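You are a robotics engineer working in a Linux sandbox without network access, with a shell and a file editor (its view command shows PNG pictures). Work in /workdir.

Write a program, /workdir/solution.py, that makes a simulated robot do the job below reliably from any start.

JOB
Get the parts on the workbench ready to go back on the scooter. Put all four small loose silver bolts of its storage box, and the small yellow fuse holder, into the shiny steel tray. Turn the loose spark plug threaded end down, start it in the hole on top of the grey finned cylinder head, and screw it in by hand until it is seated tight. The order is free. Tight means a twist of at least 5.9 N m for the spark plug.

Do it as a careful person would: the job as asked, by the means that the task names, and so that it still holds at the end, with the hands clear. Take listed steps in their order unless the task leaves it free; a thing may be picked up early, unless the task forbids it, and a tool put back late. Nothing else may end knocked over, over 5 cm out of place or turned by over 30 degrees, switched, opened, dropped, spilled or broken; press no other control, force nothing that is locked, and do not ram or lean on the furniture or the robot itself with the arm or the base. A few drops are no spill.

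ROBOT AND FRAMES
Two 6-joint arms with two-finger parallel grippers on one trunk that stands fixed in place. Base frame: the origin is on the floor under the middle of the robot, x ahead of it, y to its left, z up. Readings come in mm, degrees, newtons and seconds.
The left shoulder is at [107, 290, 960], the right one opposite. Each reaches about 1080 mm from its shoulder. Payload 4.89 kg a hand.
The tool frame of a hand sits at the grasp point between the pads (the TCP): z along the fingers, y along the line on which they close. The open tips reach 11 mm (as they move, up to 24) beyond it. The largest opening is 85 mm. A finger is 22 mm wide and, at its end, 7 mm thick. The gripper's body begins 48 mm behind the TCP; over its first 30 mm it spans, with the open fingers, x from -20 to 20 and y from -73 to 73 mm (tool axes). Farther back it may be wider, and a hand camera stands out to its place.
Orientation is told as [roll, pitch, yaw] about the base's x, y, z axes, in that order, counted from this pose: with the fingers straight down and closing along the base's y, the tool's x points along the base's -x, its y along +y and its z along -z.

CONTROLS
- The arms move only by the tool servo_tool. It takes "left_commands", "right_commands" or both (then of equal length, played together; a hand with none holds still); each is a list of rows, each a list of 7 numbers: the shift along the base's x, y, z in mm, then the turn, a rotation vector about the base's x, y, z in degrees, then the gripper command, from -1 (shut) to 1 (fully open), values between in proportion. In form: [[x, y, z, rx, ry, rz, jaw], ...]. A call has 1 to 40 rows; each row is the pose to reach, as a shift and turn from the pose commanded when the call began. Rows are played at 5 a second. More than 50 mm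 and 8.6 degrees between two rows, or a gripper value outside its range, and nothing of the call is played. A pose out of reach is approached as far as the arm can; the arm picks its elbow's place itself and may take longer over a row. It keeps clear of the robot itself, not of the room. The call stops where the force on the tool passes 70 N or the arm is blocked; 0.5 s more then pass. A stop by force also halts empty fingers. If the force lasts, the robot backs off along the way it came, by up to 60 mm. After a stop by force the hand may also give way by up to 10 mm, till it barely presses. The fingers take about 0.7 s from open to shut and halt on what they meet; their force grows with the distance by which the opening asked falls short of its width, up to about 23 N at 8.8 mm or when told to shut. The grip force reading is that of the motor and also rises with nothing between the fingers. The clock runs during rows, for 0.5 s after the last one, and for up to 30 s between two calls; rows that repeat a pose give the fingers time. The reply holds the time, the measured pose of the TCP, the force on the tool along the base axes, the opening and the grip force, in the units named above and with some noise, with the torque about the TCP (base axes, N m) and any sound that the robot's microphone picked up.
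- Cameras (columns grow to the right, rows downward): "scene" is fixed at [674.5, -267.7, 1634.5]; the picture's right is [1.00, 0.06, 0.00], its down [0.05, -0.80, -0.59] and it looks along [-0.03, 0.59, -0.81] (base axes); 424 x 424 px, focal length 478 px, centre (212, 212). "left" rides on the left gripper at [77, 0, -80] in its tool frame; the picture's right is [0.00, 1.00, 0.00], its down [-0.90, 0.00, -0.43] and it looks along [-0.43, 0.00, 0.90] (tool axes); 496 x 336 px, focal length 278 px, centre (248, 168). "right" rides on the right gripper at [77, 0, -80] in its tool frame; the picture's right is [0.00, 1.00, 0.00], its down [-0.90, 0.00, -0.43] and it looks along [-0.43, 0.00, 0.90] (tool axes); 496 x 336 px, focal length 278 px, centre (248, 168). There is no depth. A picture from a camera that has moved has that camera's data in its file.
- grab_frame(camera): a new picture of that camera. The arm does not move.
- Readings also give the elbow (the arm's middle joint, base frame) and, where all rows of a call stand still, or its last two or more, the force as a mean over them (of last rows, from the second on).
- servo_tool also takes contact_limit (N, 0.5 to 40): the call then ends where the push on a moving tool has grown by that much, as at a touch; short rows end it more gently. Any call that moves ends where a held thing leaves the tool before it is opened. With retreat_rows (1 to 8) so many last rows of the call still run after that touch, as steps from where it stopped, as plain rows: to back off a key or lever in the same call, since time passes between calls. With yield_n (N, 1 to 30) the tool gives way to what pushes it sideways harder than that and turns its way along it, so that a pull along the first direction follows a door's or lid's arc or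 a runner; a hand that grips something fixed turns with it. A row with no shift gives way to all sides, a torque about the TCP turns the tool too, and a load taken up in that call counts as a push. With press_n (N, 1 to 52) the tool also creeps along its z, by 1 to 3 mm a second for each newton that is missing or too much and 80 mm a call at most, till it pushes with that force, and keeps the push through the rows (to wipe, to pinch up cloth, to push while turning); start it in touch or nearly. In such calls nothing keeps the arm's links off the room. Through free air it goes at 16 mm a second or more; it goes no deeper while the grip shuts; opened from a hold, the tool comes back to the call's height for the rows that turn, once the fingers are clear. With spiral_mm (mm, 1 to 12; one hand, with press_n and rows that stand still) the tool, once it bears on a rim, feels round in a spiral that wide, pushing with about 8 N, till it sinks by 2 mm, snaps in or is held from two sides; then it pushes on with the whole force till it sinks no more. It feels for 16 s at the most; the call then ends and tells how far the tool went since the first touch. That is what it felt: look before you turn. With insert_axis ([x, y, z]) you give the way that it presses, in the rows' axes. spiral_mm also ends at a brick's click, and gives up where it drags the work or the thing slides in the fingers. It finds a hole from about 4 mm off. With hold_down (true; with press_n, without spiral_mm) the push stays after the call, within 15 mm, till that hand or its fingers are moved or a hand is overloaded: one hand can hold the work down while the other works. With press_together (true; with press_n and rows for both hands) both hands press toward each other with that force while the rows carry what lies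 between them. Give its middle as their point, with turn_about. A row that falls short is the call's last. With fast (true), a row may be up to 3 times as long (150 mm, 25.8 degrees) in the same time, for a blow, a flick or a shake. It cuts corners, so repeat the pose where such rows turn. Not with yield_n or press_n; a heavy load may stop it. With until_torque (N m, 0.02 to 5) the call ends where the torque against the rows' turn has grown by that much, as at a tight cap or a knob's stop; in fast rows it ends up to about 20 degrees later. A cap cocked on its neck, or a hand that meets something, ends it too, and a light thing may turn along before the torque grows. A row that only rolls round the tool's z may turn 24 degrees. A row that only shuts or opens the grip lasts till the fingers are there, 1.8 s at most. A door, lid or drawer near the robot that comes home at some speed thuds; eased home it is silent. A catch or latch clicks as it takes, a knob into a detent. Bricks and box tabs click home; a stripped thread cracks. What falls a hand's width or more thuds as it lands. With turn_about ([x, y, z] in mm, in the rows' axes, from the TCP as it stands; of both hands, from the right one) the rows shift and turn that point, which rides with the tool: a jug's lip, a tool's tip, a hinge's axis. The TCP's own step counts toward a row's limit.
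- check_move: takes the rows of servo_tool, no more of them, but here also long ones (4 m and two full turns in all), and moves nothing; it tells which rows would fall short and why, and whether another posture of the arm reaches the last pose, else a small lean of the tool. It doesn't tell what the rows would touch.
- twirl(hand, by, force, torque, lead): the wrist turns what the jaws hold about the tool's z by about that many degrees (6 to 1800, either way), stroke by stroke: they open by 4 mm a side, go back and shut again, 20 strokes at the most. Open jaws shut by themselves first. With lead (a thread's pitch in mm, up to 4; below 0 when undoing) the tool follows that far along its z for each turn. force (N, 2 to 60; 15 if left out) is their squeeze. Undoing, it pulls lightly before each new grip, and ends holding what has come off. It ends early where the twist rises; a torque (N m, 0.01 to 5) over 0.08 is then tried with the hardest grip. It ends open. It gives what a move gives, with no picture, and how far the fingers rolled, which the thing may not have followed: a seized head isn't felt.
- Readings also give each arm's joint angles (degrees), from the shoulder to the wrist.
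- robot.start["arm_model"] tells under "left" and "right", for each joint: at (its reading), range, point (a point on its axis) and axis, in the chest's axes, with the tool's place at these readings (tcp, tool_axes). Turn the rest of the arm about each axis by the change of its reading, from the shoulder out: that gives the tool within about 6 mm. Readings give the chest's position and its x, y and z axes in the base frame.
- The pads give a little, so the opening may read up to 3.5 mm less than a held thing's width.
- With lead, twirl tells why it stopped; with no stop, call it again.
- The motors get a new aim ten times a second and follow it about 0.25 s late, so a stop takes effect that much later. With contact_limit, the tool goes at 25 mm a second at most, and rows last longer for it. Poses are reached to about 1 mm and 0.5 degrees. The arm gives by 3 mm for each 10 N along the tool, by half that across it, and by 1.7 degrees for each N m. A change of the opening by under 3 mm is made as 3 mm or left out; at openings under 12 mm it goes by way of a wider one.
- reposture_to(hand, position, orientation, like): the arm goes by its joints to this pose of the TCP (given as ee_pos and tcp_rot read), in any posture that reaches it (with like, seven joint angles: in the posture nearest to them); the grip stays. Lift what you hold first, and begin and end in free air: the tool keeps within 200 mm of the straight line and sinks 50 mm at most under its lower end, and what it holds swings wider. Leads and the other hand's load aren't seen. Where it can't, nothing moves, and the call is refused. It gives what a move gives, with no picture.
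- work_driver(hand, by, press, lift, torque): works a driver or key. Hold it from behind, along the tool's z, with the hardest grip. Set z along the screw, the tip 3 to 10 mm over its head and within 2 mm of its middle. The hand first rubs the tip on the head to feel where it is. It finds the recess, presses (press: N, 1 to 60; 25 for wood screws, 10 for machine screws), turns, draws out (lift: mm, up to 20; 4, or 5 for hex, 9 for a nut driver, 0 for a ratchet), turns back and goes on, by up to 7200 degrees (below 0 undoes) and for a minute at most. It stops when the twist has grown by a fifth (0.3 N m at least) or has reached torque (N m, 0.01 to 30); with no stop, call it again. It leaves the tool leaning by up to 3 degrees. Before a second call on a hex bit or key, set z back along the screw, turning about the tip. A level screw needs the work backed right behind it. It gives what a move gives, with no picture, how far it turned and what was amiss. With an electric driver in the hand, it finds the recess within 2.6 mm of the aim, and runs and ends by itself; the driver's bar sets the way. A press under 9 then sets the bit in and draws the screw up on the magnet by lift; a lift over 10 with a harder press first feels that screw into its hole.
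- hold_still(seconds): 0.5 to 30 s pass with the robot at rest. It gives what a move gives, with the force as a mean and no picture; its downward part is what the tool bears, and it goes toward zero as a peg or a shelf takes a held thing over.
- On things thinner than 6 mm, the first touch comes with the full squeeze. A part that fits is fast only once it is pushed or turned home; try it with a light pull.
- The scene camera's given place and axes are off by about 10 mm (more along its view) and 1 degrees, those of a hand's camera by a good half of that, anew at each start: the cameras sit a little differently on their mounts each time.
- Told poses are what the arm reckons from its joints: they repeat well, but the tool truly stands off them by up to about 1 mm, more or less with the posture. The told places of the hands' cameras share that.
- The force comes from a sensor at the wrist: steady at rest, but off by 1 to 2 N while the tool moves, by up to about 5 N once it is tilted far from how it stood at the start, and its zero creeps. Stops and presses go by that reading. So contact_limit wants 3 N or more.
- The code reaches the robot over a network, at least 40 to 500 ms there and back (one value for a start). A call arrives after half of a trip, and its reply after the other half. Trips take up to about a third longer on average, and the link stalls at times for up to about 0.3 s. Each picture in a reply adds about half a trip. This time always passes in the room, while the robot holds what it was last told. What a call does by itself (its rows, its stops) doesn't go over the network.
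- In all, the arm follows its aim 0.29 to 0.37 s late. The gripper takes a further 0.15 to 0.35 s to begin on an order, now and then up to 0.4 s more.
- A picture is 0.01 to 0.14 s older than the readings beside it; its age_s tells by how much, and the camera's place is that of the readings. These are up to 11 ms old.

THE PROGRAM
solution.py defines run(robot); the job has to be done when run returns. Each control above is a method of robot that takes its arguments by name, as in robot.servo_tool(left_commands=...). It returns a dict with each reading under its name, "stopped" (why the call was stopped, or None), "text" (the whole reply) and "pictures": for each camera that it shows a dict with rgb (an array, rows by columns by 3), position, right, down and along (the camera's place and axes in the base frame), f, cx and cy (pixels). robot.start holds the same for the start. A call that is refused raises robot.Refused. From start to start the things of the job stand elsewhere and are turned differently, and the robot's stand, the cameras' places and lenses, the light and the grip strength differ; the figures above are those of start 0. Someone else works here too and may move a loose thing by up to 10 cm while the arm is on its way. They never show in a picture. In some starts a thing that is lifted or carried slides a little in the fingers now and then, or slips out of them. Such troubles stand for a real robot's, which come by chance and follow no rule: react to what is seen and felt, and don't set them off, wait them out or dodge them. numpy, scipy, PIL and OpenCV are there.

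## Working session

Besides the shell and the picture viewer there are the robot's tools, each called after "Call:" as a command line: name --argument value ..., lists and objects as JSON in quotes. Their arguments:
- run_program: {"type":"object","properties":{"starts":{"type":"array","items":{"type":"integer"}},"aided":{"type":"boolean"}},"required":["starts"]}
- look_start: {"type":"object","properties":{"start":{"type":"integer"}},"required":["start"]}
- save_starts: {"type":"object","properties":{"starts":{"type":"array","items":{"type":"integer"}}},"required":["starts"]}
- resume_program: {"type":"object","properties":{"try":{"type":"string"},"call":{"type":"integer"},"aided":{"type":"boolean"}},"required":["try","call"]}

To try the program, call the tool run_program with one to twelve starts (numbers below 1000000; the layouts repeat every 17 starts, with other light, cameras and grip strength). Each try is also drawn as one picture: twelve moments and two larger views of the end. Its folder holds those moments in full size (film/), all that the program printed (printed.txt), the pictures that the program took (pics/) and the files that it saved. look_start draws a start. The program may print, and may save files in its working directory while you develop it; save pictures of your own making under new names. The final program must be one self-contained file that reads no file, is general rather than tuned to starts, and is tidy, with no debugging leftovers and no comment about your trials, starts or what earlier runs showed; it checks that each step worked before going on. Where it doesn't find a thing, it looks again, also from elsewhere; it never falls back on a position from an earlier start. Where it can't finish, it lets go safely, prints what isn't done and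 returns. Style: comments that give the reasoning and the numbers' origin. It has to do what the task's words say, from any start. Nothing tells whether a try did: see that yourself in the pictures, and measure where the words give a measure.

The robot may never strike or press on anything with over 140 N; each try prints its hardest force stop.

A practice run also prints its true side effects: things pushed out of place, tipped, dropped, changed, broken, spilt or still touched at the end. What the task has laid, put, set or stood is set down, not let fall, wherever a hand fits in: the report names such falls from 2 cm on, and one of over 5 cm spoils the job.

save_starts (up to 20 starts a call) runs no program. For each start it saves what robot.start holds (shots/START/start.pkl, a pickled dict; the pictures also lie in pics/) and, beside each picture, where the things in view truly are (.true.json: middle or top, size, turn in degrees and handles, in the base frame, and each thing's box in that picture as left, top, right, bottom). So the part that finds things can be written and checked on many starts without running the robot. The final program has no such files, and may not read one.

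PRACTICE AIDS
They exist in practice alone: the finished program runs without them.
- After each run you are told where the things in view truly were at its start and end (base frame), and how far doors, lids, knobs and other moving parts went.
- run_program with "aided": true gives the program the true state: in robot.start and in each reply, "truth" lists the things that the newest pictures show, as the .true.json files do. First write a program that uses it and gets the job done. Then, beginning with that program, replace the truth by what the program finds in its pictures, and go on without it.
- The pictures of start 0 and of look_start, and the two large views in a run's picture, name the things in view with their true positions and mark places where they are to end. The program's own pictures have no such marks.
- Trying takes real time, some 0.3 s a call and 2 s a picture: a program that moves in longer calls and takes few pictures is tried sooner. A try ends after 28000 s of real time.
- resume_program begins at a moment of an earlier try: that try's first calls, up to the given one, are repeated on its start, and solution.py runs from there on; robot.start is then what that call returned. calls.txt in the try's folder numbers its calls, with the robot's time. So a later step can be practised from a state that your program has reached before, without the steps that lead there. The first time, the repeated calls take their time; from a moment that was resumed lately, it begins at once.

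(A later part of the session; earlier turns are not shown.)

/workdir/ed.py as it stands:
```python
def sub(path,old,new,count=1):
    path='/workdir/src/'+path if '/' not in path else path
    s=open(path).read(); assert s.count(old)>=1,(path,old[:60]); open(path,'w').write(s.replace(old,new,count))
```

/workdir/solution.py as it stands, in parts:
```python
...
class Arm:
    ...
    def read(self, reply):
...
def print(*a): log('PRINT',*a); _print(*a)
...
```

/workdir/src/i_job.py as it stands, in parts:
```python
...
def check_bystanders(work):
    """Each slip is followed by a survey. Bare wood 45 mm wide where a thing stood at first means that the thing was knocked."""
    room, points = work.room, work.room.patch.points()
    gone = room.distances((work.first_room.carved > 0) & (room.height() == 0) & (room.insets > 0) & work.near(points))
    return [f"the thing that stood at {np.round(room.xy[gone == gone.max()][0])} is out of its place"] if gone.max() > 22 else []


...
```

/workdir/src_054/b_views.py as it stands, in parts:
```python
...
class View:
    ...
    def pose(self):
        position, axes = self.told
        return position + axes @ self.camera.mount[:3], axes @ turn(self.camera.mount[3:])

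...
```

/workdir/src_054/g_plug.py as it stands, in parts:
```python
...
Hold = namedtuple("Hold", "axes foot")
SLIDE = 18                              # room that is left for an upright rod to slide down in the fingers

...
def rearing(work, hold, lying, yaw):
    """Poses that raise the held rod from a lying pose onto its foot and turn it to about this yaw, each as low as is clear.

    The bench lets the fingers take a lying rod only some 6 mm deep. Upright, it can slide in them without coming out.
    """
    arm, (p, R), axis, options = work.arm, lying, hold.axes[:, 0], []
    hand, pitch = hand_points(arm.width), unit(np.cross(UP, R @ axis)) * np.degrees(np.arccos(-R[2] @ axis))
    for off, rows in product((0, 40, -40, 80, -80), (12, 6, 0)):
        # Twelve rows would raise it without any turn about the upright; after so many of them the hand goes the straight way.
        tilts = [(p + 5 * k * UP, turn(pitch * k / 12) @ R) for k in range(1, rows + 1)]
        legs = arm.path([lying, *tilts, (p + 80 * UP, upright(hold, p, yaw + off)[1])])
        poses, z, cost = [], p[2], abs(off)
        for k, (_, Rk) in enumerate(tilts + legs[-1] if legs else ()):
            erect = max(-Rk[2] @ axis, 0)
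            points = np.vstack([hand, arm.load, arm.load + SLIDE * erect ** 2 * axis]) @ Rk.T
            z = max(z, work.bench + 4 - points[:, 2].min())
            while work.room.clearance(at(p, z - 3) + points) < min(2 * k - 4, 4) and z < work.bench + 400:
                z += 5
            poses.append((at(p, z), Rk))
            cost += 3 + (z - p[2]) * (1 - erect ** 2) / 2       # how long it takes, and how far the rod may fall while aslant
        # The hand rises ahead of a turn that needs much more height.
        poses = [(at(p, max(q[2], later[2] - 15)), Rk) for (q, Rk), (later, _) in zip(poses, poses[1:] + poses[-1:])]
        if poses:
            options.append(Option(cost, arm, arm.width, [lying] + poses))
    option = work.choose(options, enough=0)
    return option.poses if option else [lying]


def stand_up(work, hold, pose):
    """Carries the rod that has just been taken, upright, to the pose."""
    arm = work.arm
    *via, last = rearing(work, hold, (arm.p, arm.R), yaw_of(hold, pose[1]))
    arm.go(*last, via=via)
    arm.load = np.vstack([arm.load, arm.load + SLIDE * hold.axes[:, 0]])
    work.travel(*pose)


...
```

```bash
cd /workdir && python - <<'E'
from ed import sub
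sub('i_job.py','Bare wood 45 mm wide where a thing stood at first means that the thing was knocked.','Bare wood 60 mm wide where a thing stood at first means that the thing was knocked.')
sub('i_job.py','if gone.max() > 22 else []','if gone.max() > 30 else []')
sub('g_plug.py','''SLIDE = 18                              # room that is left for an upright rod to slide down in the fingers''','''SLIDE = 18                              # room that is left for the upright plug to slide down in the fingers''')
sub('g_plug.py','''    """Poses that raise the held rod from a lying pose onto its foot and turn it to about this yaw, each as low as is clear.

    The bench lets the fingers take a lying rod only some 6 mm deep. Upright, it can slide in them without coming out.''','''    """Poses that raise the held plug from a lying pose onto its foot and turn it to about this yaw, each as low as is clear.

    The bench lets the fingers take the lying plug only some 6 mm deep. Upright, it can slide in them without coming out.''')
sub('g_plug.py','how far the rod may fall while aslant','how far the plug may fall while aslant')
sub('g_plug.py','"""Carries the rod that has just been taken, upright, to the pose."""','"""Carries the plug that has just been taken, upright, to the pose."""')
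E
python build.py && python -m pyflakes solution.py; awk '{ if (length($0)>130) print FILENAME": "FNR": "length($0) }' solution.py; wc -l solution.py; grep -n "stand_up\|rearing" solution.py; cat src/b_views.py src/c_find.py
```

```text
1729 solution.py
1213:def rearing(work, hold, lying, yaw):
1241:def stand_up(work, hold, pose):
1244:    *via, last = rearing(work, hold, (arm.p, arm.R), yaw_of(hold, pose[1]))
1312:    stand_up(work, hold, option.poses[0])
from a_motion import *
from functools import cached_property


class Patch:
    """A level rectangle of the world, drawn from above: its rows run along the base's y, its columns along x."""

    def __init__(self, middle, half, scale, yaw=0.0):
        self.middle, self.scale = np.asarray(middle, float), scale
        self.half = np.round(np.broadcast_to(half, 2) / scale).astype(int)
        self.size = tuple(int(n) for n in 2 * self.half + 1)
        self.axes = np.array([heading(yaw), heading(yaw + 90)]) * scale

    def point(self, pixel):
        return self.middle + (np.asarray(pixel, float) - self.half) @ self.axes

    def points(self):
        return self.point(np.dstack(np.meshgrid(*map(np.arange, self.size))))

    def pixel(self, point):
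        return (np.asarray(point, float) - self.middle) @ self.axes.T / self.scale ** 2 + self.half


def blur(image, sigma):
    return cv2.GaussianBlur(np.asarray(image, np.float32), (0, 0), sigma)


class Camera:
    """What the views of one hand camera share: its mount's error (shift in mm, turn in degrees) and the wood's colour."""

    def __init__(self):
        self.mount, self.wood = np.zeros(6), np.zeros(3, np.float32)

    def learn_wood(self, views):
        """The bench top is the commonest colour among the brighter half of the pixels."""
        tones = np.concatenate([v.raw[v.clear][::7] for v in views])
        tones = tones[tones[:, 0] > np.median(tones[:, 0])]
        counts, edges = np.histogram(tones[:, 1], np.arange(0.1, 1.2, 0.01))
        commonest = edges[ndimage.gaussian_filter1d(counts * 1.0, 2).argmax()]
        self.wood[1:] = np.median(tones[np.abs(tones[:, 1] - commonest) < 0.04, 1:], axis=0)


class View:
    """One picture of a hand camera."""

    def __init__(self, picture, camera, opening):
        self.camera = camera
        self.told = np.array(picture["position"], float), np.array([picture[k] for k in ("right", "down", "along")], float).T
        self.K = np.array([[picture["f"], 0, picture["cx"] - 0.5], [0, picture["f"], picture["cy"] - 0.5], [0, 0, 1]])
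        # Light, warmth (red over blue) and green as logarithms: shade then changes only the first.
        r, g, b = np.moveaxis(np.log(blur(picture["rgb"], 0.7) + 3), -1, 0)
        self.raw = np.dstack([(r + g + b) / 3, r - b, g - (r + b) / 2])
        # The own fingers hide the picture's foot: all but a gap as wide as the opening, less a margin for the mount's error.
        rows, columns = np.indices(r.shape)
        rows, columns = (rows - self.K[1, 2]) / self.K[0, 0], np.abs(columns - self.K[0, 2]) / self.K[0, 0]
        self.clear = (rows < np.interp(opening, [30, 85], [0.08, 0.2])) | (columns < opening / 280 - 0.04)

    @cached_property
    def tones(self):
        """Light, warmth and green above those of the bare wood; the exposure differs from picture to picture."""
        tones = self.raw - self.camera.wood
        wood = self.clear & (np.abs(tones[..., 1]) < 0.06)
        tones[..., 0] -= np.percentile(tones[wood if wood.mean() > 0.03 else self.clear][::5, 0], 65)
        return tones

    def pose(self):
        position, axes = self.told
        return position + axes @ self.camera.mount[:3], axes @ turn(self.camera.mount[3:])

    def project(self, points):
        position, axes = self.pose()
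        seen = (np.asarray(points, float) - position) @ axes @ self.K.T
        return seen[..., :2] / np.maximum(seen[..., 2:], 1e-6)

    def rays(self, pixels):
        pixels = np.asarray(pixels, float)
        return np.concatenate([pixels, np.ones_like(pixels[..., :1])], -1) @ np.linalg.inv(self.K).T @ self.pose()[1].T

    def lift(self, pixels, z):
        """Where the pixels' rays meet the level z."""
        position, rays = self.pose()[0], self.rays(pixels)
        return position + rays * ((z - position[2]) / rays[..., 2])[..., None]

    def draw(self, patch, image, farthest=600.0):
        """The picture as if all in it lay on the patch, and where that holds anything."""
        position, axes = self.pose()
        plane = axes.T @ np.column_stack([*patch.axes, patch.point((0, 0)) - position])
        warp = lambda im, how: cv2.warpPerspective(im, self.K @ plane, patch.size, flags=how | cv2.WARP_INVERSE_MAP)
        depth = np.add.outer(plane[2, 1] * np.arange(patch.size[1]), plane[2, 0] * np.arange(patch.size[0])) + plane[2, 2]
        shown = (warp(self.clear.astype(np.uint8), cv2.INTER_NEAREST) > 0) & (depth > 20) & (depth < farthest)
        return warp(image, cv2.INTER_LINEAR), ndimage.binary_erosion(shown)


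def wooden(tones):
    """Where the tones are those of the bench top, its stains and the shadows on it included."""
    return (tones[..., 0] > -0.9) & (tones[..., 1] > -0.13) & (tones[..., 1] < 0.25)


def grain(view, patch):
    """The fine pattern of the bench top without the shadows, and where it is bare wood."""
    tones, shown = view.draw(patch, view.tones, farthest=560)
    wood = shown & wooden(blur(tones, 1.5) * [1, 0.8, 1])
    weight = wood.astype(np.float32)
    mean = lambda sigma: blur(tones[..., 0] * weight, sigma) / (blur(weight, sigma) + 1e-3)
    return (mean(0.6) - mean(5)) * weight, wood


def rough_level(views, levels):
    """The level at which the wood's pattern in the views agrees best."""
    def agreement(z):
        patch = Patch([650, 0, z], (400, 600), 3)
        patterns = np.array([grain(view, patch)[0] for view in views])
        return (patterns.sum(axis=0) ** 2).sum() / max((patterns ** 2).sum(), 1e-9)
    return max(levels, key=agreement)


def match_marks(views, patch, reach):
    """Finds the marks that one view shows on the patch again in the others, up to reach pixels away.

    Each match holds a view, its pixels, another view, its pixels, and how sure each of these pairs is in each direction.
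    """
    side = 17                                                   # half width of a matched square, in the patch's pixels
    wide, patterns, inner, matches = side + reach, [], [], []
    for pattern, wood in (grain(view, patch) for view in views):
        patterns.append(pattern)
        inner.append(ndimage.minimum_filter(wood, 2 * side + 1, mode="constant"))
    for i, pattern in enumerate(patterns):
        corners = cv2.goodFeaturesToTrack(pattern, 70, 0.01, 22, mask=inner[i].astype(np.uint8), blockSize=15)
        for j in range(len(views)):
            found = []
            for x, y in corners[:, 0].astype(int) if corners is not None and j != i else ():
                around = patterns[j][max(y - wide, 0):y + wide + 1, max(x - wide, 0):x + wide + 1]
                if not inner[j][y, x] or around.shape != (2 * wide + 1,) * 2:
                    continue
                fit = cv2.matchTemplate(around, pattern[y - side:y + side + 1, x - side:x + side + 1], cv2.TM_CCOEFF_NORMED)
                v, u = np.unravel_index(fit.argmax(), fit.shape)
                if fit[v, u] < 0.6 or min(u, v) < 1 or max(u, v) >= 2 * reach:
                    continue
                # The peak's curvature gives its exact place and tells how sure that is: less so along the grain.
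                f = fit[v - 1:v + 2, u - 1:u + 2]
                mixed = (f[0, 2] + f[2, 0] - f[0, 0] - f[2, 2]) / 4
                bend = np.array([[2 * f[1, 1] - f[1, 0] - f[1, 2], mixed], [mixed, 2 * f[1, 1] - f[0, 1] - f[2, 1]]], float)
                if np.linalg.eigvalsh(bend)[0] > 0.002:
                    shift = np.array([u, v]) - reach + np.linalg.solve(bend, [f[1, 2] - f[1, 0], f[2, 1] - f[0, 1]]) / 2
                    found.append(((x, y), (x, y) + shift, np.linalg.cholesky(bend / (1.05 - f[1, 1]))))
            if found:
                a, b, sure = map(np.array, zip(*found))
                matches.append((views[i], views[i].project(patch.point(a)), views[j], views[j].project(patch.point(b)), sure))
    return matches


def calibrate(views, bench):
    """Finds the cameras' mount errors and the bench's height: with both right, all views put the wood's marks at one place.

    Returns that height and the marks on which the views then agree.
    """
    mounts = [camera.mount for camera in dict.fromkeys(v.camera for v in views)]
    middle = np.mean([v.lift(v.K[:2, 2], bench) for v in views], axis=0)
    for reach in (16, 4):
        matches = match_marks(views, Patch(at(middle, bench), 520, 1.2), reach)
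        if len(matches) < len(views):
            raise Trouble("the views have too few marks of the bench top in common")

        def misses(x):
            for k, mount in enumerate(mounts):
                mount[:] = x[6 * k:6 * k + 6]
            gaps = [np.einsum("ni,nij->nj", (va.lift(a, x[-1]) - vb.lift(b, x[-1]))[:, :2], sure).ravel()
                    for va, a, vb, b, sure in matches]
            # The mounts are told to be off by about 6 mm and 0.6 degrees.
            return np.concatenate(gaps + [0.1 * x[:-1] / np.tile([6, 6, 6, 0.6, 0.6, 0.6], len(mounts))])

        x = np.r_[np.concatenate(mounts), bench]
        for scale in (2.0, 0.3) if reach > 4 else (0.2,):
            x = optimize.least_squares(misses, x, loss="cauchy", f_scale=scale, x_scale="jac", max_nfev=15).x
        bench, gaps = x[-1], np.abs(misses(x))
    marks = np.vstack([va.lift(a, bench) for va, a, *_ in matches])
    return bench, marks[gaps[:2 * len(marks)].reshape(-1, 2).max(axis=1) < 0.3]
from b_views import *
from collections import namedtuple
from itertools import islice

Found = namedtuple("Found", "score point yaw")


class Chart:
    """A patch as the three nearest views of each spot show it. Their middle value drops glare and the arm's shadow."""

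    def __init__(self, views, patch):
        self.patch = patch
        points = patch.points()
        layers = np.full((min(len(views), 3), *points.shape), np.nan, np.float32)
        distances = np.full(layers.shape[:3], np.inf, np.float32)
        for view in views:
            tones, shown = view.draw(patch, view.tones)
            distance = np.linalg.norm(points - view.pose()[0], axis=-1)
            nearer = np.nonzero(shown & (distance < distances.max(axis=0)))
            farthest = (distances[(slice(None), *nearer)].argmax(axis=0), *nearer)
            layers[farthest], distances[farthest] = tones[nearer], distance[nearer]
        layers.sort(axis=0)
        count = np.isfinite(layers).sum(axis=0, keepdims=True)
        middle = lambda n: np.take_along_axis(layers, np.maximum(n, 0) // 2, axis=0)[0]
        self.tones = np.nan_to_num((middle(count - 1) + middle(count)) / 2)
        self.seen = count[0, ..., 0] > 0
        self.light, self.warmth, self.green = np.moveaxis(self.tones, -1, 0)
        # Bare metal is 0.15 to 0.3 less warm than the wood, a stain less than 0.1.
        self.grey = np.clip((-self.warmth - 0.04) / 0.14, 0, 1)
        # Yellow plastic is 0.15 to 0.5 greener than the wood, tan plastic 0.1; the dark is too noisy to tell.
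        self.tint = np.clip((self.green - 0.02) / 0.07, 0, 1) * np.clip(self.light + 1.5, 0, 1)
        self.dull = 0.7 * self.grey - self.light               # steel is darker than the wood or, if it mirrors a lamp, grey
        self.rough = np.abs(self.light - blur(self.light, 3 / patch.scale))


def box(u0, u1, v0, v1=None):
    """The region from u0 to u1 along a thing's axis and, on both sides of it, out to v0 or from v0 to v1."""
    v0, v1 = (0, v0) if v1 is None else (v0, v1)
    return lambda u, v: (u >= u0) & (u <= u1) & (np.abs(v) >= v0) & (np.abs(v) <= v1)


def ring(r0, r1):
    return lambda u, v: (np.hypot(u, v) >= r0) & (np.hypot(u, v) <= r1)


def both(*regions):
    return lambda u, v: np.any([region(u, v) for region in regions], axis=0)


def left(region):
    return lambda u, v: region(u, v) & (v > 0)


def right(region):
    return lambda u, v: region(u, v) & (v < 0)


def rim(d0, d1):
    """The band from d0 to d1 outside the tray's rim, a rectangle of 160 by 110 mm with corners of radius 20."""
    def region(u, v):
        u, v = np.abs(u) - 60, np.abs(v) - 35
        d = np.hypot(np.maximum(u, 0), np.maximum(v, 0)) + np.minimum(np.maximum(u, v), 0) - 20
        return (d >= d0) & (d <= d1)
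    return region


def facing(region, du, dv, aspect=1.0):
    return lambda u, v: region(u, v) & (u * du + v * dv > aspect ** (abs(du) - abs(dv)) * np.abs(u * dv + v * du))


def inside(found, region, points):
    """Whether points lie in a region that is given in the axes of a found thing."""
    offsets, yaw = np.asarray(points)[..., :2] - found.point[:2], found.yaw or 0
    return region(offsets @ heading(yaw)[:2], offsets @ heading(yaw + 90)[:2])


SIDES = (1, 0), (-1, 0), (0, 1), (0, -1)


# A shape: its height above what it lies on, its radius, the turn after which it looks the same, and its marks.
# A mark says that a map is higher in one region than in another, typically by so much. All sizes are in mm.
Shape = namedtuple("Shape", "height radius period marks")

# u runs toward the thread: white ceramic 10 wide, copper collar, brown hexagon, dark thread that ends black.
# Wood has to lie on both sides of the thread, or the dark beyond the bench's edge would pass for it.
CERAMIC, HEXAGON, THREAD = box(-25, -3, 4.5), box(2, 14, 6), box(20, 33, 4.5)
PLUG = Shape(9, 40, 360, [("light", CERAMIC, half(box(-25, -3, 6, 10)), 0.6) for half in (left, right)]
             + [("light", half(box(20, 33, 6.5, 11)), THREAD, 0.7) for half in (left, right)]
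             + [("warmth", half(box(20, 36, 6.5, 14)), CERAMIC, 0.2) for half in (left, right)]
             + [("light", CERAMIC, HEXAGON, 0.7), ("light", HEXAGON, THREAD, 0.6), ("light", box(34, 39, 5), THREAD, 0.7),
                ("warmth", box(-2, 14, 6), CERAMIC, 0.2)])
# u = 0 is the middle of the plastic body, 36 long and 18 wide; u runs from its yellow end to the metal tab.
YELLOW, TAN = box(-18, 2, 9), box(6, 18, 8)
FUSE = Shape(10, 30, 360, [("tint", YELLOW, half(box(-18, 2, 11, 16)), 1.0) for half in (left, right)]
             + [("tint", TAN, half(box(6, 18, 10, 15)), 1.0) for half in (left, right)]
             + [("tint", YELLOW, box(-25, -20, 9), 1.0), ("tint", box(12, 18, 8), box(20, 25, 8), 1.0),
                ("green", YELLOW, TAN, 0.08), ("light", box(-18, 18, 8), box(-18, 18, 11, 16), 0.15)])
TRAY = Shape(25, 105, 180, [("grey", facing(rim(-12, -1), *side, 1.45), facing(rim(2, 10), *side, 1.45), 0.8) for side in SIDES]
             + [("grey", rim(-60, -12), rim(2, 10), 0.7), ("light", rim(2, 10), rim(-12, -3), 0.6)])
# u = 0 is the middle, 72.5 from the T bar (180 by 10) and 77.5 from the mouth of the socket (72 by 22).
T_BAR, BESIDE_BAR = box(-77, -68, 12, 88), both(box(-88, -80, 12, 88), box(-65, -57, 12, 88))
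SPANNER = Shape(11, 130, 360, [("grey", half(T_BAR), half(BESIDE_BAR), 0.7) for half in (left, right)]
                + [("grey", box(-62, 2, 5), box(-62, 2, 8, 16), 0.7), ("grey", box(8, 77, 9), box(8, 77, 13, 21), 0.7),
                   ("grey", box(58, 77, 8), box(80, 100, 8), 0.7)])
# The hole, 10.5 across, is black in a boss of 26; grey fins stand round that.
HOLE = Shape(98, 46, 1, [("light", facing(ring(6, 12), *side), ring(0, 5), 0.8) for side in SIDES]
             + [("grey", facing(ring(6, 40), *side), None, 1.0) for side in SIDES] + [("rough", ring(20, 44), None, 0.2)])
# The head's board is as brown as the bench; its four bolts, 120 by 160 apart, tell how it lies. u runs along the ports.
BOARD = Shape(20, 112, 180, [("dull", lambda u, v: ring(0, 5)(abs(u) - 60, abs(v) - 80),
                              lambda u, v: ring(7, 11)(abs(u) - 60, abs(v) - 80), 0.9)])
HOLE_EDGE = Shape(98, 8, 1, [("light", facing(ring(5.3, 7), *side), facing(ring(3.5, 5.2), *side), 1.2) for side in SIDES])


def scores(chart, shape, yaw):
    """How well the shape fits at each pixel: the geometric mean of its marks, so 1 is typical and a missing mark gives 0."""
    n = int(shape.radius / chart.patch.scale) + 1
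    fine = (np.arange(3 * (2 * n + 1)) - 3 * n - 1) * chart.patch.scale / 3
    (c, s, _), x, y = heading(yaw), fine[None, :], fine[:, None]
    u, v = c * x + s * y, c * y - s * x

    def mean(region):
        if region is None:
            return 0
        cover = cv2.resize(region(u, v).astype(np.float32), (2 * n + 1,) * 2, interpolation=cv2.INTER_AREA)
        return cover / cover.sum()

    product = chart.seen * 1.0
    for name, high, low, typical in shape.marks:
        step = cv2.filter2D(getattr(chart, name), -1, mean(high) - mean(low), borderType=cv2.BORDER_CONSTANT)
        # No mark counts for much more than is typical, or a glare could make up for a weak one.
        product = product * np.tanh(np.maximum(step, 0) / typical * 0.7) / np.tanh(0.7)
    return product ** (1 / len(shape.marks))


def best_fits(chart, shape, yaws, allowed=1.0):
    """The places at which the shape fits, the best first and each a radius away from those before it."""
    best, turned, points = -1.0, 0.0, chart.patch.points()
    for yaw in yaws:
        fit = scores(chart, shape, yaw) * allowed
        best, turned = np.maximum(fit, best), np.where(fit > best, yaw, turned)
    while True:
        peak = np.unravel_index(best.argmax(), best.shape)
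        yield Found(float(best[peak]), points[peak], float(turned[peak]))
        best[np.linalg.norm(points - points[peak], axis=-1) < shape.radius] = 0


def find(views, shape, middle, half, likely=lambda points: True):
    """Searches the views for a shape that lies on the level of middle and within half of it, first coarsely, then finely."""
    scale, step = (3.0, 4.0) if shape.radius > 60 else (1.5, 10.0)
    level = middle[2] + shape.height
    patch = Patch(at(middle, level), np.add(half, shape.radius), scale)
    allowed = (np.abs(patch.points() - middle)[..., :2] <= half).all(axis=-1) & likely(patch.points())
    rough, fine = list(islice(best_fits(Chart(views, patch), shape, np.arange(0, shape.period, step), allowed), 4)), []
    for found in rough:
        if found.score >= 0.75 * rough[0].score:                # a coarse step may cost a quarter of the score
            patch = Patch(found.point, shape.radius + 4 * scale, scale / 3)
            allowed = np.linalg.norm(patch.points() - found.point, axis=-1) < 3 * scale
            yaws = found.yaw + np.arange(-7, 8) * step / 10 if shape.period > 1 else [0]
            fine.append(next(best_fits(Chart(views, patch), shape, yaws, allowed)))
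    return max(fine, key=lambda found: found.score)


def grey_spots(chart, inset):
    """Spots of a bolt's size, 14 across and 22 long, with wood all round as far as the bench goes; yaw is None if round."""
    scale, places = chart.patch.scale, chart.patch.points()
    insets, margin = inset(places), int(10 / scale)
    disc = lambda mm: cv2.getStructuringElement(cv2.MORPH_ELLIPSE, (int(mm / scale) | 1,) * 2)
    warmth = blur(np.minimum(chart.warmth, 0.05), 1.0 / scale)
    # The colour of the dark under the bench's edge is noise.
    deficit = cv2.morphologyEx(warmth, cv2.MORPH_BLACKHAT, disc(25)) * (chart.seen & ((insets > -5) | (chart.light > -0.8)))
    blobs, spots = [], []
    for least in 0.09, 0.16:                                    # the second parts a bolt from a shadow beside it
        # The flange's underside mirrors the wood and parts head and shank; closing by 5 mm joins them.
        labels, _ = ndimage.label(cv2.morphologyEx((deficit > least).astype(np.uint8), cv2.MORPH_CLOSE, disc(5)))
        for label, spans in enumerate(ndimage.find_objects(labels), 1):
            near = tuple(slice(max(span.start - margin, 0), span.stop + margin) for span in spans)
            blobs.append((near, labels[near] == label))
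    for near, blob in blobs:
        if not 60 < blob.sum() * scale ** 2 < 450:
            continue
        axes = np.linalg.eigh(np.cov(places[near][blob, :2].T))[1]
        spread = places[near][blob, :2] @ axes
        width, length = np.ptp(spread, axis=0) + scale
        gap = ndimage.distance_transform_edt(~blob) * scale
        around = (gap > 1.5) & (gap < 5) & (insets[near] > 0)
        if not (7 < width < 22 and length < 31 and around.sum() * scale ** 2 > 60 and chart.seen[near][gap < 3].all()):
            continue
        level = np.median(warmth[near][around])
        depth = level - np.percentile(warmth[near][blob], 15)
        score = min(depth / 0.18, 1) * np.mean(warmth[near][around] > level - depth / 2) ** 4
        middle = at(axes @ (spread.max(axis=0) + spread.min(axis=0)) / 2, chart.patch.middle[2])
        on_wood = level > -0.14 and np.median(chart.light[near][around]) > -1
        if on_wood and score > 0.45 and all(np.linalg.norm(spot.point - middle) > 12 for spot in spots):
            spots.append(Found(float(score), middle, bearing(axes[:, 1]) if length > 1.35 * width else None))
    return spots


def find_bolts(views, level, inset):
    """Grey spots, each rated by the better half of the views that show its place: a part of a tall thing wanders."""
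    sightings = [(view, grey_spots(Chart([view], Patch(view.lift(view.K[:2, 2], level), 420, 1.2)), inset)) for view in views]
    spots = [(np.linalg.norm(spot.point - view.pose()[0]), spot) for view, found in sightings for spot in found]
    bolts = []
    for _, spot in sorted(spots, key=lambda s: s[0]):
        near = lambda others, mm: [other.score for other in others if np.linalg.norm(other.point - spot.point) < mm]
        if not near(bolts, 13):
            votes = sorted(max(near(found, 9), default=0) for view, found in sightings
                           if view.draw(Patch(spot.point, 12, 12), view.tones)[1].any())
            # One view alone is less sure than several.
            bolts.append(spot._replace(score=sum(votes[len(votes) // 2:]) / ((len(votes) + 1) // 2 + 0.2)))
    return bolts


def sight_hole(views, guess):
    """The hole's middle: where the rays through the middle of its edge meet. Also how far they miss that point."""
    starts, rays = [], []
    for view in views:
        found = next(best_fits(Chart([view], Patch(guess, 16, 0.16)), HOLE_EDGE, [0]))
        if found.score > 0.4:
            starts.append(view.pose()[0])
            rays.append(unit(found.point - starts[-1]))
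    if len(rays) < 2:
        raise Trouble("the hole's edge is not to be seen")
    across = np.array([np.eye(3) - np.outer(ray, ray) for ray in rays])
    point = np.linalg.solve(across.sum(axis=0), np.einsum("nij,nj->i", across, starts))
    return point, np.linalg.norm(np.einsum("nij,nj->ni", across, point - starts), axis=1).max()
python3.13: No module named pyflakes
```

```bash
cd /workdir && python - <<'E'
import ast,re,collections
s=open('solution.py').read(); t=ast.parse(s)
names=collections.Counter()
for n in ast.walk(t):
    if isinstance(n,ast.Name) and isinstance(n.ctx,ast.Load): names[n.id]+=1
    if isinstance(n,ast.Attribute) and isinstance(n.ctx,ast.Load): names[n.attr]+=1
for n in ast.walk(t):
    if isinstance(n,(ast.FunctionDef,ast.ClassDef)) and not names[n.name] and not n.name.startswith('__'): print('unused def',n.name)
    if isinstance(n,ast.Name) and isinstance(n.ctx,ast.Store) and not names[n.id] and n.id!='_': print('unused name',n.id,n.lineno)
    if isinstance(n,ast.Attribute) and isinstance(n.ctx,ast.Store) and not names[n.attr]: print('unused attr',n.attr,n.lineno)
    if isinstance(n,ast.alias) and not names[(n.asname or n.name)]: print('unused import',n.name)
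E
python -c "import solution" && grep -n "open(\|truth\|pickle" solution.py; cp -r src src_057; cp solution.py solution_057.py
```

```text
unused def run
unused attr tint 455
unused attr dull 456
```

Call:
run_program --starts '[500,501,502,503,504,505,506,507,508,509,510,511]'

```text
start 500: the program ran to its end; ended at 960 s after 487 calls; force stops 0; side effects: none; picture: runs/057_start500/film.png
truly, at the start (base frame, mm): box bolt middle [400.0, -157.0, 807.0], turned -93.0 degrees; parts tray middle [500.0, -70.0, 812.0], turned -90.0 degrees; box bolt middle [370.0, -77.0, 807.0], turned -96.0 degrees; box bolt middle [454.0, -184.0, 811.0], turned -119.0 degrees; box bolt middle [478.0, 31.0, 811.0], turned 112.0 degrees; fuse holder middle [330.0, 172.0, 806.0], turned 99.0 degrees; cylinder head middle [700.0, 20.0, 849.0], turned -90.0 degrees; 8 mm T-wrench middle [615.0, -252.0, 806.0], turned 0.0 degrees; scooter battery middle [720.0, -200.0, 850.0], turned -15.0 degrees; drive case cover middle [600.0, 269.0, 813.0], turned -90.0 degrees; spark plug middle [466.0, 80.0, 808.0], turned -90.0 degrees; plug spanner middle [790.0, 307.0, 811.0], turned 0.0 degrees; air box lid middle [930.0, -270.0, 871.0], turned -90.0 degrees
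truly, at the end (base frame, mm): box bolt middle [518.0, -69.0, 811.0], turned -87.0 degrees; parts tray middle [500.0, -70.0, 812.0], turned -90.0 degrees; box bolt middle [519.0, -27.0, 811.0], turned -178.0 degrees; box bolt middle [517.0, -115.0, 815.0], turned -73.0 degrees; box bolt middle [484.0, -115.0, 815.0], turned -159.0 degrees; fuse holder middle [484.0, -47.0, 810.0], turned 89.0 degrees; cylinder head middle [700.0, 20.0, 849.0], turned -90.0 degrees
truly, parts that move: left bench drawer slides from 0 (shut) to 340 (open) mm: 0 at the start, 0 to 0 on the way, 0 at the end
The plug is tight with 7.3 N m; the last degrees were turned with the plug spanner.
The job is done.

start 501: the program ran to its end; ended at 927 s after 522 calls; force stops 0; side effects: none; picture: runs/057_start501/film.png
truly, at the start (base frame, mm): box bolt middle [400.0, -257.0, 807.0], turned -93.0 degrees; parts tray middle [500.0, -170.0, 812.0], turned -90.0 degrees; box bolt middle [370.0, -177.0, 807.0], turned -96.0 degrees; box bolt middle [505.0, 53.0, 811.0], turned 142.0 degrees; box bolt middle [318.0, 133.0, 811.0], turned 99.0 degrees; fuse holder middle [286.0, -21.0, 806.0], turned -90.0 degrees; cylinder head middle [700.0, -80.0, 849.0], turned -90.0 degrees; drive case cover middle [600.0, 169.0, 813.0], turned -90.0 degrees; scooter battery middle [720.0, -300.0, 850.0], turned -15.0 degrees; spark plug middle [466.0, -20.0, 808.0], turned -90.0 degrees; 8 mm T-wrench middle [615.0, -352.0, 806.0], turned 0.0 degrees; plug spanner middle [790.0, 207.0, 811.0], turned 0.0 degrees
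truly, at the end (base frame, mm): box bolt middle [518.0, -212.0, 811.0], turned -1.0 degrees; parts tray middle [500.0, -170.0, 812.0], turned -90.0 degrees; box bolt middle [483.0, -212.0, 811.0], turned 1.0 degrees; box bolt middle [516.0, -130.0, 815.0], turned 102.0 degrees; box bolt middle [519.0, -171.0, 810.0], turned 84.0 degrees; fuse holder middle [482.0, -149.0, 810.0], turned -89.0 degrees; cylinder head middle [700.0, -80.0, 849.0], turned -90.0 degrees; 8 mm T-wrench middle [615.0, -352.0, 806.0], turned 0.0 degrees
truly, parts that move: left bench drawer slides from 0 (shut) to 340 (open) mm: 0 at the start, 0 to 0 on the way, 0 at the end
The plug is tight with 7.5 N m; the last degrees were turned with the plug spanner.
With the bolt: the fingers closed to 0 mm at [319. 136. 827.]
The job is done.

start 502: the program ran to its end; ended at 922 s after 532 calls; force stops 0; side effects: none; picture: runs/057_start502/film.png
truly, at the start (base frame, mm): box bolt middle [350.0, -7.0, 807.0], turned -93.0 degrees; parts tray middle [450.0, 80.0, 812.0], turned -90.0 degrees; box bolt middle [320.0, 73.0, 807.0], turned -96.0 degrees; box bolt middle [313.0, 286.0, 811.0], turned -168.0 degrees; box bolt middle [307.0, 248.0, 811.0], turned 31.0 degrees; fuse holder middle [339.0, 390.0, 806.0], turned -80.0 degrees; cylinder head middle [650.0, 170.0, 849.0], turned -90.0 degrees; scooter battery middle [670.0, -50.0, 850.0], turned -15.0 degrees; 8 mm T-wrench middle [565.0, -102.0, 806.0], turned 0.0 degrees; spark plug middle [416.0, 230.0, 808.0], turned -90.0 degrees; drive case cover middle [550.0, 419.0, 813.0], turned -90.0 degrees; measuring jug middle [890.0, 150.0, 872.0], turned -90.0 degrees; air box lid middle [880.0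, -120.0, 871.0], turned -90.0 degrees; air filter box middle [880.0, -100.0, 825.0], turned -90.0 degrees
truly, at the end (base frame, mm): box bolt middle [468.0, 40.0, 811.0], turned 1.0 degrees; parts tray middle [450.0, 80.0, 812.0], turned -90.0 degrees; box bolt middle [432.0, 39.0, 811.0], turned 1.0 degrees; box bolt middle [465.0, 121.0, 815.0], turned -97.0 degrees; box bolt middle [467.0, 78.0, 810.0], turned -148.0 degrees; fuse holder middle [432.0, 98.0, 810.0], turned -90.0 degrees; cylinder head middle [650.0, 170.0, 849.0], turned -90.0 degrees; drive case cover middle [550.0, 419.0, 813.0], turned -90.0 degrees
truly, parts that move: left bench drawer slides from 0 (shut) to 340 (open) mm: 0 at the start, 0 to 0 on the way, 0 at the end; right bench drawer slides from 0 (shut) to 340 (open) mm: 0 at the start, 0 to 0 on the way, 0 at the end
The plug is tight with 7.5 N m; the last degrees were turned with the plug spanner.
With the bolt: the fingers closed to 0 mm at [311. 245. 826.]
The job is done.

start 503: the program ran to its end; ended at 1141 s after 697 calls; force stops 0; side effects: none; picture: runs/057_start503/film.png
truly, at the start (base frame, mm): box bolt middle [500.0, -257.0, 807.0], turned -93.0 degrees; parts tray middle [600.0, -115.0, 812.0], turned 167.0 degrees; box bolt middle [470.0, -177.0, 807.0], turned -96.0 degrees; box bolt middle [486.0, 14.0, 811.0], turned 101.0 degrees; box bolt middle [485.0, 210.0, 811.0], turned 83.0 degrees; fuse holder middle [559.0, 51.0, 806.0], turned -59.0 degrees; cylinder head middle [800.0, -80.0, 849.0], turned -90.0 degrees; scooter battery middle [820.0, -300.0, 850.0], turned -15.0 degrees; drive case cover middle [700.0, 169.0, 813.0], turned -90.0 degrees; 8 mm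 T-wrench middle [715.0, -352.0, 806.0], turned 0.0 degrees; spark plug middle [566.0, -20.0, 808.0], turned -90.0 degrees
truly, at the end (base frame, mm): box bolt middle [564.0, -87.0, 811.0], turned 170.0 degrees; parts tray middle [600.0, -115.0, 812.0], turned 167.0 degrees; box bolt middle [638.0, -140.0, 811.0], turned 167.0 degrees; box bolt middle [643.0, -108.0, 815.0], turned 132.0 degrees; box bolt middle [604.0, -93.0, 815.0], turned 5.0 degrees; fuse holder middle [575.0, -127.0, 810.0], turned -12.0 degrees; cylinder head middle [800.0, -80.0, 849.0], turned -90.0 degrees
truly, parts that move: left bench drawer slides from 0 (shut) to 340 (open) mm: 0 at the start, 0 to 0 on the way, 0 at the end
Trouble: it slipped out of the right hand at [587. -20. 859.]
The plug is tight with 7.5 N m; the last degrees were turned with the plug spanner.
With the fuse: it slipped out of the right hand at [552. -35. 867.]
The job is done.

start 504: the program ran to its end; ended at 1003 s after 494 calls; force stops 0; side effects: none; picture: runs/057_start504/film.png
truly, at the start (base frame, mm): box bolt middle [350.0, -307.0, 807.0], turned -93.0 degrees; parts tray middle [450.0, -220.0, 812.0], turned -90.0 degrees; box bolt middle [320.0, -227.0, 807.0], turned -96.0 degrees; box bolt middle [303.0, 35.0, 811.0], turned -102.0 degrees; box bolt middle [373.0, -144.0, 811.0], turned -133.0 degrees; fuse holder middle [365.0, 16.0, 806.0], turned -2.0 degrees; cylinder head middle [650.0, -130.0, 849.0], turned -90.0 degrees; drive case cover middle [550.0, 119.0, 813.0], turned -90.0 degrees; plug spanner middle [740.0, 157.0, 811.0], turned 0.0 degrees; spark plug middle [416.0, -70.0, 808.0], turned -90.0 degrees; 8 mm T-wrench middle [565.0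, -402.0, 806.0], turned 0.0 degrees; scooter battery middle [670.0, -350.0, 850.0], turned -15.0 degrees; funnel middle [890.0, 50.0, 862.0], turned -90.0 degrees; motor oil bottle middle [910.0, 210.0, 911.0], turned -80.0 degrees; air box lid middle [880.0, -420.0, 871.0], turned -90.0 degrees; measuring jug middle [890.0, -150.0, 872.0], turned -90.0 degrees
truly, at the end (base frame, mm): box bolt middle [469.0, -178.0, 811.0], turned -91.0 degrees; parts tray middle [450.0, -220.0, 812.0], turned -90.0 degrees; box bolt middle [468.0, -262.0, 811.0], turned -1.0 degrees; box bolt middle [466.0, -221.0, 815.0], turned -163.0 degrees; box bolt middle [431.0, -263.0, 815.0], turned -129.0 degrees; fuse holder middle [433.0, -202.0, 810.0], turned -91.0 degrees; cylinder head middle [650.0, -130.0, 849.0], turned -90.0 degrees; 8 mm T-wrench middle [565.0, -402.0, 806.0], turned 0.0 degrees
truly, parts that move: left bench drawer slides from 0 (shut) to 340 (open) mm: 0 at the start, 0 to 0 on the way, 0 at the end
The plug is tight with 7.7 N m; the last degrees were turned with the plug spanner.
The job is done.

start 505: the program ran to its end; ended at 977 s after 521 calls; force stops 0; side effects: none; picture: runs/057_start505/film.png
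truly, at the start (base frame, mm): box bolt middle [747.0, -111.0, 807.0], turned -48.0 degrees; parts tray middle [757.0, 21.0, 812.0], turned -45.0 degrees; box bolt middle [669.0, -75.0, 807.0], turned -51.0 degrees; box bolt middle [639.0, -132.0, 811.0], turned 145.0 degrees; box bolt middle [514.0, -2.0, 811.0], turned -23.0 degrees; fuse holder middle [466.0, 64.0, 806.0], turned 9.0 degrees; cylinder head middle [834.0, 226.0, 849.0], turned -45.0 degrees; drive case cover middle [588.0, 332.0, 813.0], turned -45.0 degrees; plug spanner middle [695.0, 493.0, 811.0], turned 45.0 degrees; spark plug middle [626.0, 103.0, 808.0], turned -45.0 degrees; motor oil bottle middle [778.0, 651.0, 911.0], turned -35.0 degrees; funnel middle [877.0, 523.0, 862.0], turned -45.0 degrees
truly, at the end (base frame, mm): box bolt middle [773.0, -19.0, 811.0], turned -133.0 degrees; parts tray middle [757.0, 21.0, 812.0], turned -45.0 degrees; box bolt middle [770.0, 32.0, 810.0], turned 162.0 degrees; box bolt middle [796.0, 6.0, 815.0], turned 142.0 degrees; box bolt middle [737.0, 61.0, 815.0], turned 67.0 degrees; fuse holder middle [730.0, 22.0, 810.0], turned -45.0 degrees; cylinder head middle [834.0, 226.0, 849.0], turned -45.0 degrees; drive case cover middle [588.0, 332.0, 813.0], turned -45.0 degrees
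truly, parts that move: left bench drawer slides from 0 (shut) to 340 (open) mm: 0 at the start, 0 to 0 on the way, 0 at the end
The plug is tight with 7.7 N m; the last degrees were turned with the plug spanner.
With the bolt: the fingers closed to 0 mm at [669. -77. 826.]
The job is done.

start 506: the program ran to its end; ended at 827 s after 492 calls; force stops 0; side effects: none; picture: runs/057_start506/film.png
truly, at the start (base frame, mm): box bolt middle [550.0, -307.0, 807.0], turned -93.0 degrees; parts tray middle [650.0, -220.0, 812.0], turned -90.0 degrees; box bolt middle [520.0, -227.0, 807.0], turned -96.0 degrees; box bolt middle [652.0, -5.0, 811.0], turned -148.0 degrees; box bolt middle [523.0, 142.0, 811.0], turned 111.0 degrees; fuse holder middle [451.0, -286.0, 806.0], turned -2.0 degrees; cylinder head middle [850.0, -130.0, 849.0], turned -90.0 degrees; spark plug middle [616.0, -70.0, 808.0], turned -90.0 degrees; drive case cover middle [750.0, 119.0, 813.0], turned -90.0 degrees
truly, at the end (base frame, mm): box bolt middle [666.0, -267.0, 810.0], turned 51.0 degrees; parts tray middle [650.0, -220.0, 812.0], turned -90.0 degrees; box bolt middle [631.0, -262.0, 811.0], turned -1.0 degrees; box bolt middle [667.0, -179.0, 815.0], turned 177.0 degrees; box bolt middle [666.0, -222.0, 815.0], turned 32.0 degrees; fuse holder middle [632.0, -204.0, 810.0], turned -90.0 degrees; cylinder head middle [850.0, -130.0, 849.0], turned -90.0 degrees
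truly, parts that move: left bench drawer slides from 0 (shut) to 340 (open) mm: 0 at the start, 0 to 0 on the way, 0 at the end
The plug is tight with 7.3 N m; the last degrees were turned with the plug spanner.
The job is done.

start 507: the program ran to its end; ended at 818 s after 488 calls; force stops 0; side effects: none; picture: runs/057_start507/film.png
truly, at the start (base frame, mm): box bolt middle [450.0, -7.0, 807.0], turned -93.0 degrees; parts tray middle [550.0, 80.0, 812.0], turned -90.0 degrees; box bolt middle [420.0, 73.0, 807.0], turned -96.0 degrees; box bolt middle [508.0, -30.0, 811.0], turned 130.0 degrees; box bolt middle [441.0, 273.0, 811.0], turned 37.0 degrees; fuse holder middle [360.0, 204.0, 806.0], turned -1.0 degrees; cylinder head middle [750.0, 170.0, 849.0], turned -90.0 degrees; drive case cover middle [650.0, 419.0, 813.0], turned -90.0 degrees; 8 mm T-wrench middle [665.0, -102.0, 806.0], turned 0.0 degrees; scooter battery middle [770.0, -50.0, 850.0], turned -15.0 degrees; plug spanner middle [840.0, 457.0, 811.0], turned 0.0 degrees; spark plug middle [516.0, 230.0, 808.0], turned -90.0 degrees; motor oil bottle middle [1010.0, 510.0, 911.0], turned -80.0 degrees
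truly, at the end (base frame, mm): box bolt middle [570.0, 40.0, 811.0], turned -89.0 degrees; parts tray middle [550.0, 80.0, 812.0], turned -90.0 degrees; box bolt middle [534.0, 39.0, 811.0], turned -177.0 degrees; box bolt middle [568.0, 127.0, 815.0], turned 116.0 degrees; box bolt middle [564.0, 81.0, 815.0], turned 55.0 degrees; fuse holder middle [533.0, 101.0, 810.0], turned 91.0 degrees; cylinder head middle [750.0, 170.0, 849.0], turned -90.0 degrees
truly, parts that move: left bench drawer slides from 0 (shut) to 340 (open) mm: 0 at the start, 0 to 0 on the way, 0 at the end
The plug is tight with 7.6 N m; the last degrees were turned with the plug spanner.
The job is done.

start 508: the program ran to its end; ended at 1088 s after 568 calls; force stops 0; side effects: none; picture: runs/057_start508/film.png
truly, at the start (base frame, mm): box bolt middle [400.0, 43.0, 807.0], turned -93.0 degrees; parts tray middle [500.0, 130.0, 812.0], turned -90.0 degrees; box bolt middle [370.0, 123.0, 807.0], turned -96.0 degrees; box bolt middle [422.0, 122.0, 811.0], turned -5.0 degrees; box bolt middle [604.0, 249.0, 811.0], turned 89.0 degrees; fuse holder middle [353.0, 267.0, 806.0], turned 42.0 degrees; cylinder head middle [700.0, 220.0, 849.0], turned -90.0 degrees; drive case cover middle [600.0, 469.0, 813.0], turned -90.0 degrees; 8 mm T-wrench middle [615.0, -52.0, 806.0], turned 0.0 degrees; scooter battery middle [720.0, 0.0, 850.0], turned -15.0 degrees; spark plug middle [466.0, 280.0, 808.0], turned -90.0 degrees; plug spanner middle [790.0, 507.0, 811.0], turned 0.0 degrees
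truly, at the end (base frame, mm): box bolt middle [518.0, 174.0, 811.0], turned -89.0 degrees; parts tray middle [500.0, 130.0, 812.0], turned -90.0 degrees; box bolt middle [520.0, 89.0, 811.0], turned -90.0 degrees; box bolt middle [481.0, 81.0, 810.0], turned 7.0 degrees; box bolt middle [515.0, 130.0, 815.0], turned 105.0 degrees; fuse holder middle [483.0, 153.0, 810.0], turned 90.0 degrees; cylinder head middle [700.0, 220.0, 849.0], turned -90.0 degrees; drive case cover middle [600.0, 469.0, 813.0], turned -90.0 degrees
truly, parts that move: left bench drawer slides from 0 (shut) to 340 (open) mm: 0 at the start, 0 to 0 on the way, 0 at the end
The plug is tight with 7.5 N m; the last degrees were turned with the plug spanner.
The job is done.

start 509: the program ran to its end; ended at 995 s after 646 calls; force stops 0; side effects: none; picture: runs/057_start509/film.png
truly, at the start (base frame, mm): box bolt middle [400.0, -257.0, 807.0], turned -93.0 degrees; parts tray middle [481.0, -109.0, 812.0], turned -5.0 degrees; box bolt middle [370.0, -177.0, 807.0], turned -96.0 degrees; box bolt middle [390.0, 33.0, 811.0], turned -148.0 degrees; box bolt middle [461.0, 293.0, 811.0], turned -62.0 degrees; fuse holder middle [376.0, 113.0, 806.0], turned -165.0 degrees; cylinder head middle [700.0, -80.0, 849.0], turned -90.0 degrees; drive case cover middle [600.0, 169.0, 813.0], turned -90.0 degrees; scooter battery middle [720.0, -300.0, 850.0], turned -15.0 degrees; 8 mm T-wrench middle [615.0, -352.0, 806.0], turned 0.0 degrees; plug spanner middle [790.0, 207.0, 811.0], turned 0.0 degrees; motor oil bottle middle [960.0, 260.0, 911.0], turned -80.0 degrees; spark plug middle [466.0, -20.0, 808.0], turned -90.0 degrees; air box lid middle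 [930.0, -370.0, 871.0], turned -90.0 degrees; funnel middle [940.0, 100.0, 862.0], turned -90.0 degrees
truly, at the end (base frame, mm): box bolt middle [441.0, -85.0, 811.0], turned 177.0 degrees; parts tray middle [481.0, -109.0, 812.0], turned -5.0 degrees; box bolt middle [518.0, -130.0, 811.0], turned -6.0 degrees; box bolt middle [522.0, -96.0, 815.0], turned -120.0 degrees; box bolt middle [482.0, -87.0, 815.0], turned -142.0 degrees; fuse holder middle [457.0, -124.0, 810.0], turned 175.0 degrees; cylinder head middle [700.0, -80.0, 849.0], turned -90.0 degrees; 8 mm T-wrench middle [615.0, -352.0, 806.0], turned 0.0 degrees
truly, parts that move: left bench drawer slides from 0 (shut) to 340 (open) mm: 0 at the start, 0 to 0 on the way, 0 at the end
Trouble: the plug does not come to lie
Trouble: the fingers met something 40 mm over [476. -25. 825.]
Trouble: the fingers met something 40 mm over [470. -25. 827.]
Trouble: the fingers met something 40 mm over [476. -24. 825.]
Trouble: the fingers met something 40 mm over [476. -25. 825.]
Not done: the plug is not started in its hole

start 510: the program ran to its end; ended at 860 s after 490 calls; force stops 0; side effects: none; picture: runs/057_start510/film.png
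truly, at the start (base frame, mm): box bolt middle [818.0, 31.0, 807.0], turned -48.0 degrees; parts tray middle [827.0, 163.0, 812.0], turned -45.0 degrees; box bolt middle [740.0, 66.0, 807.0], turned -51.0 degrees; box bolt middle [650.0, 39.0, 811.0], turned 18.0 degrees; box bolt middle [598.0, 143.0, 811.0], turned 109.0 degrees; fuse holder middle [812.0, 321.0, 806.0], turned -2.0 degrees; cylinder head middle [905.0, 368.0, 849.0], turned -45.0 degrees; drive case cover middle [658.0, 473.0, 813.0], turned -45.0 degrees; plug spanner middle [765.0, 635.0, 811.0], turned 45.0 degrees; spark plug middle [697.0, 245.0, 808.0], turned -45.0 degrees
truly, at the end (base frame, mm): box bolt middle [869.0, 147.0, 811.0], turned 45.0 degrees; parts tray middle [827.0, 163.0, 812.0], turned -45.0 degrees; box bolt middle [844.0, 121.0, 811.0], turned 44.0 degrees; box bolt middle [808.0, 202.0, 815.0], turned 96.0 degrees; box bolt middle [838.0, 173.0, 815.0], turned 179.0 degrees; fuse holder middle [804.0, 166.0, 810.0], turned 134.0 degrees; cylinder head middle [905.0, 368.0, 849.0], turned -45.0 degrees
truly, parts that move: left bench drawer slides from 0 (shut) to 340 (open) mm: 0 at the start, 0 to 0 on the way, 0 at the end; right bench drawer slides from 0 (shut) to 340 (open) mm: 0 at the start, 0 to 0 on the way, 0 at the end
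The plug is tight with 7.7 N m; the last degrees were turned with the plug spanner.
The job is done.

start 511: the program ran to its end; ended at 1336 s after 809 calls; force stops 0; side effects: none; picture: runs/057_start511/film.png
truly, at the start (base frame, mm): box bolt middle [450.0, -107.0, 807.0], turned -93.0 degrees; parts tray middle [550.0, -20.0, 812.0], turned -90.0 degrees; box bolt middle [420.0, -27.0, 807.0], turned -96.0 degrees; box bolt middle [331.0, 251.0, 811.0], turned 37.0 degrees; box bolt middle [356.0, 1.0, 811.0], turned -106.0 degrees; fuse holder middle [517.0, 269.0, 806.0], turned 89.0 degrees; cylinder head middle [750.0, 70.0, 849.0], turned -90.0 degrees; drive case cover middle [650.0, 319.0, 813.0], turned -90.0 degrees; plug spanner middle [840.0, 357.0, 811.0], turned 0.0 degrees; 8 mm T-wrench middle [665.0, -202.0, 806.0], turned 0.0 degrees; motor oil bottle middle [1010.0, 410.0, 911.0], turned -80.0 degrees; scooter battery middle [770.0, -150.0, 850.0], turned -15.0 degrees; spark plug middle [516.0, 130.0, 808.0], turned -90.0 degrees; funnel middle [990.0, 250.0, 862.0], turned -90.0 degrees
truly, at the end (base frame, mm): box bolt middle [534.0, -61.0, 811.0], turned -178.0 degrees; parts tray middle [550.0, -20.0, 812.0], turned -90.0 degrees; box bolt middle [567.0, 22.0, 810.0], turned -132.0 degrees; box bolt middle [564.0, -20.0, 815.0], turned 78.0 degrees; box bolt middle [567.0, -65.0, 815.0], turned -70.0 degrees; fuse holder middle [531.0, 7.0, 812.0], turned 90.0 degrees; cylinder head middle [750.0, 70.0, 849.0], turned -90.0 degrees
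truly, parts that move: left bench drawer slides from 0 (shut) to 340 (open) mm: 0 at the start, 0 to 0 on the way, 0 at the end; right bench drawer slides from 0 (shut) to 340 (open) mm: 0 at the start, 0 to 0 on the way, 0 at the end
Trouble: it slipped out of the left hand at [493. 130. 953.]
Trouble: it slipped out of the left hand at [835. 361. 863.]
The plug is tight with 7.7 N m; the last degrees were turned with the plug spanner.
With the fuse: it slipped out of the left hand at [529.  29. 868.]
With the bolt: the fingers closed to 0 mm at [420. -28. 826.]
The job is done.
```

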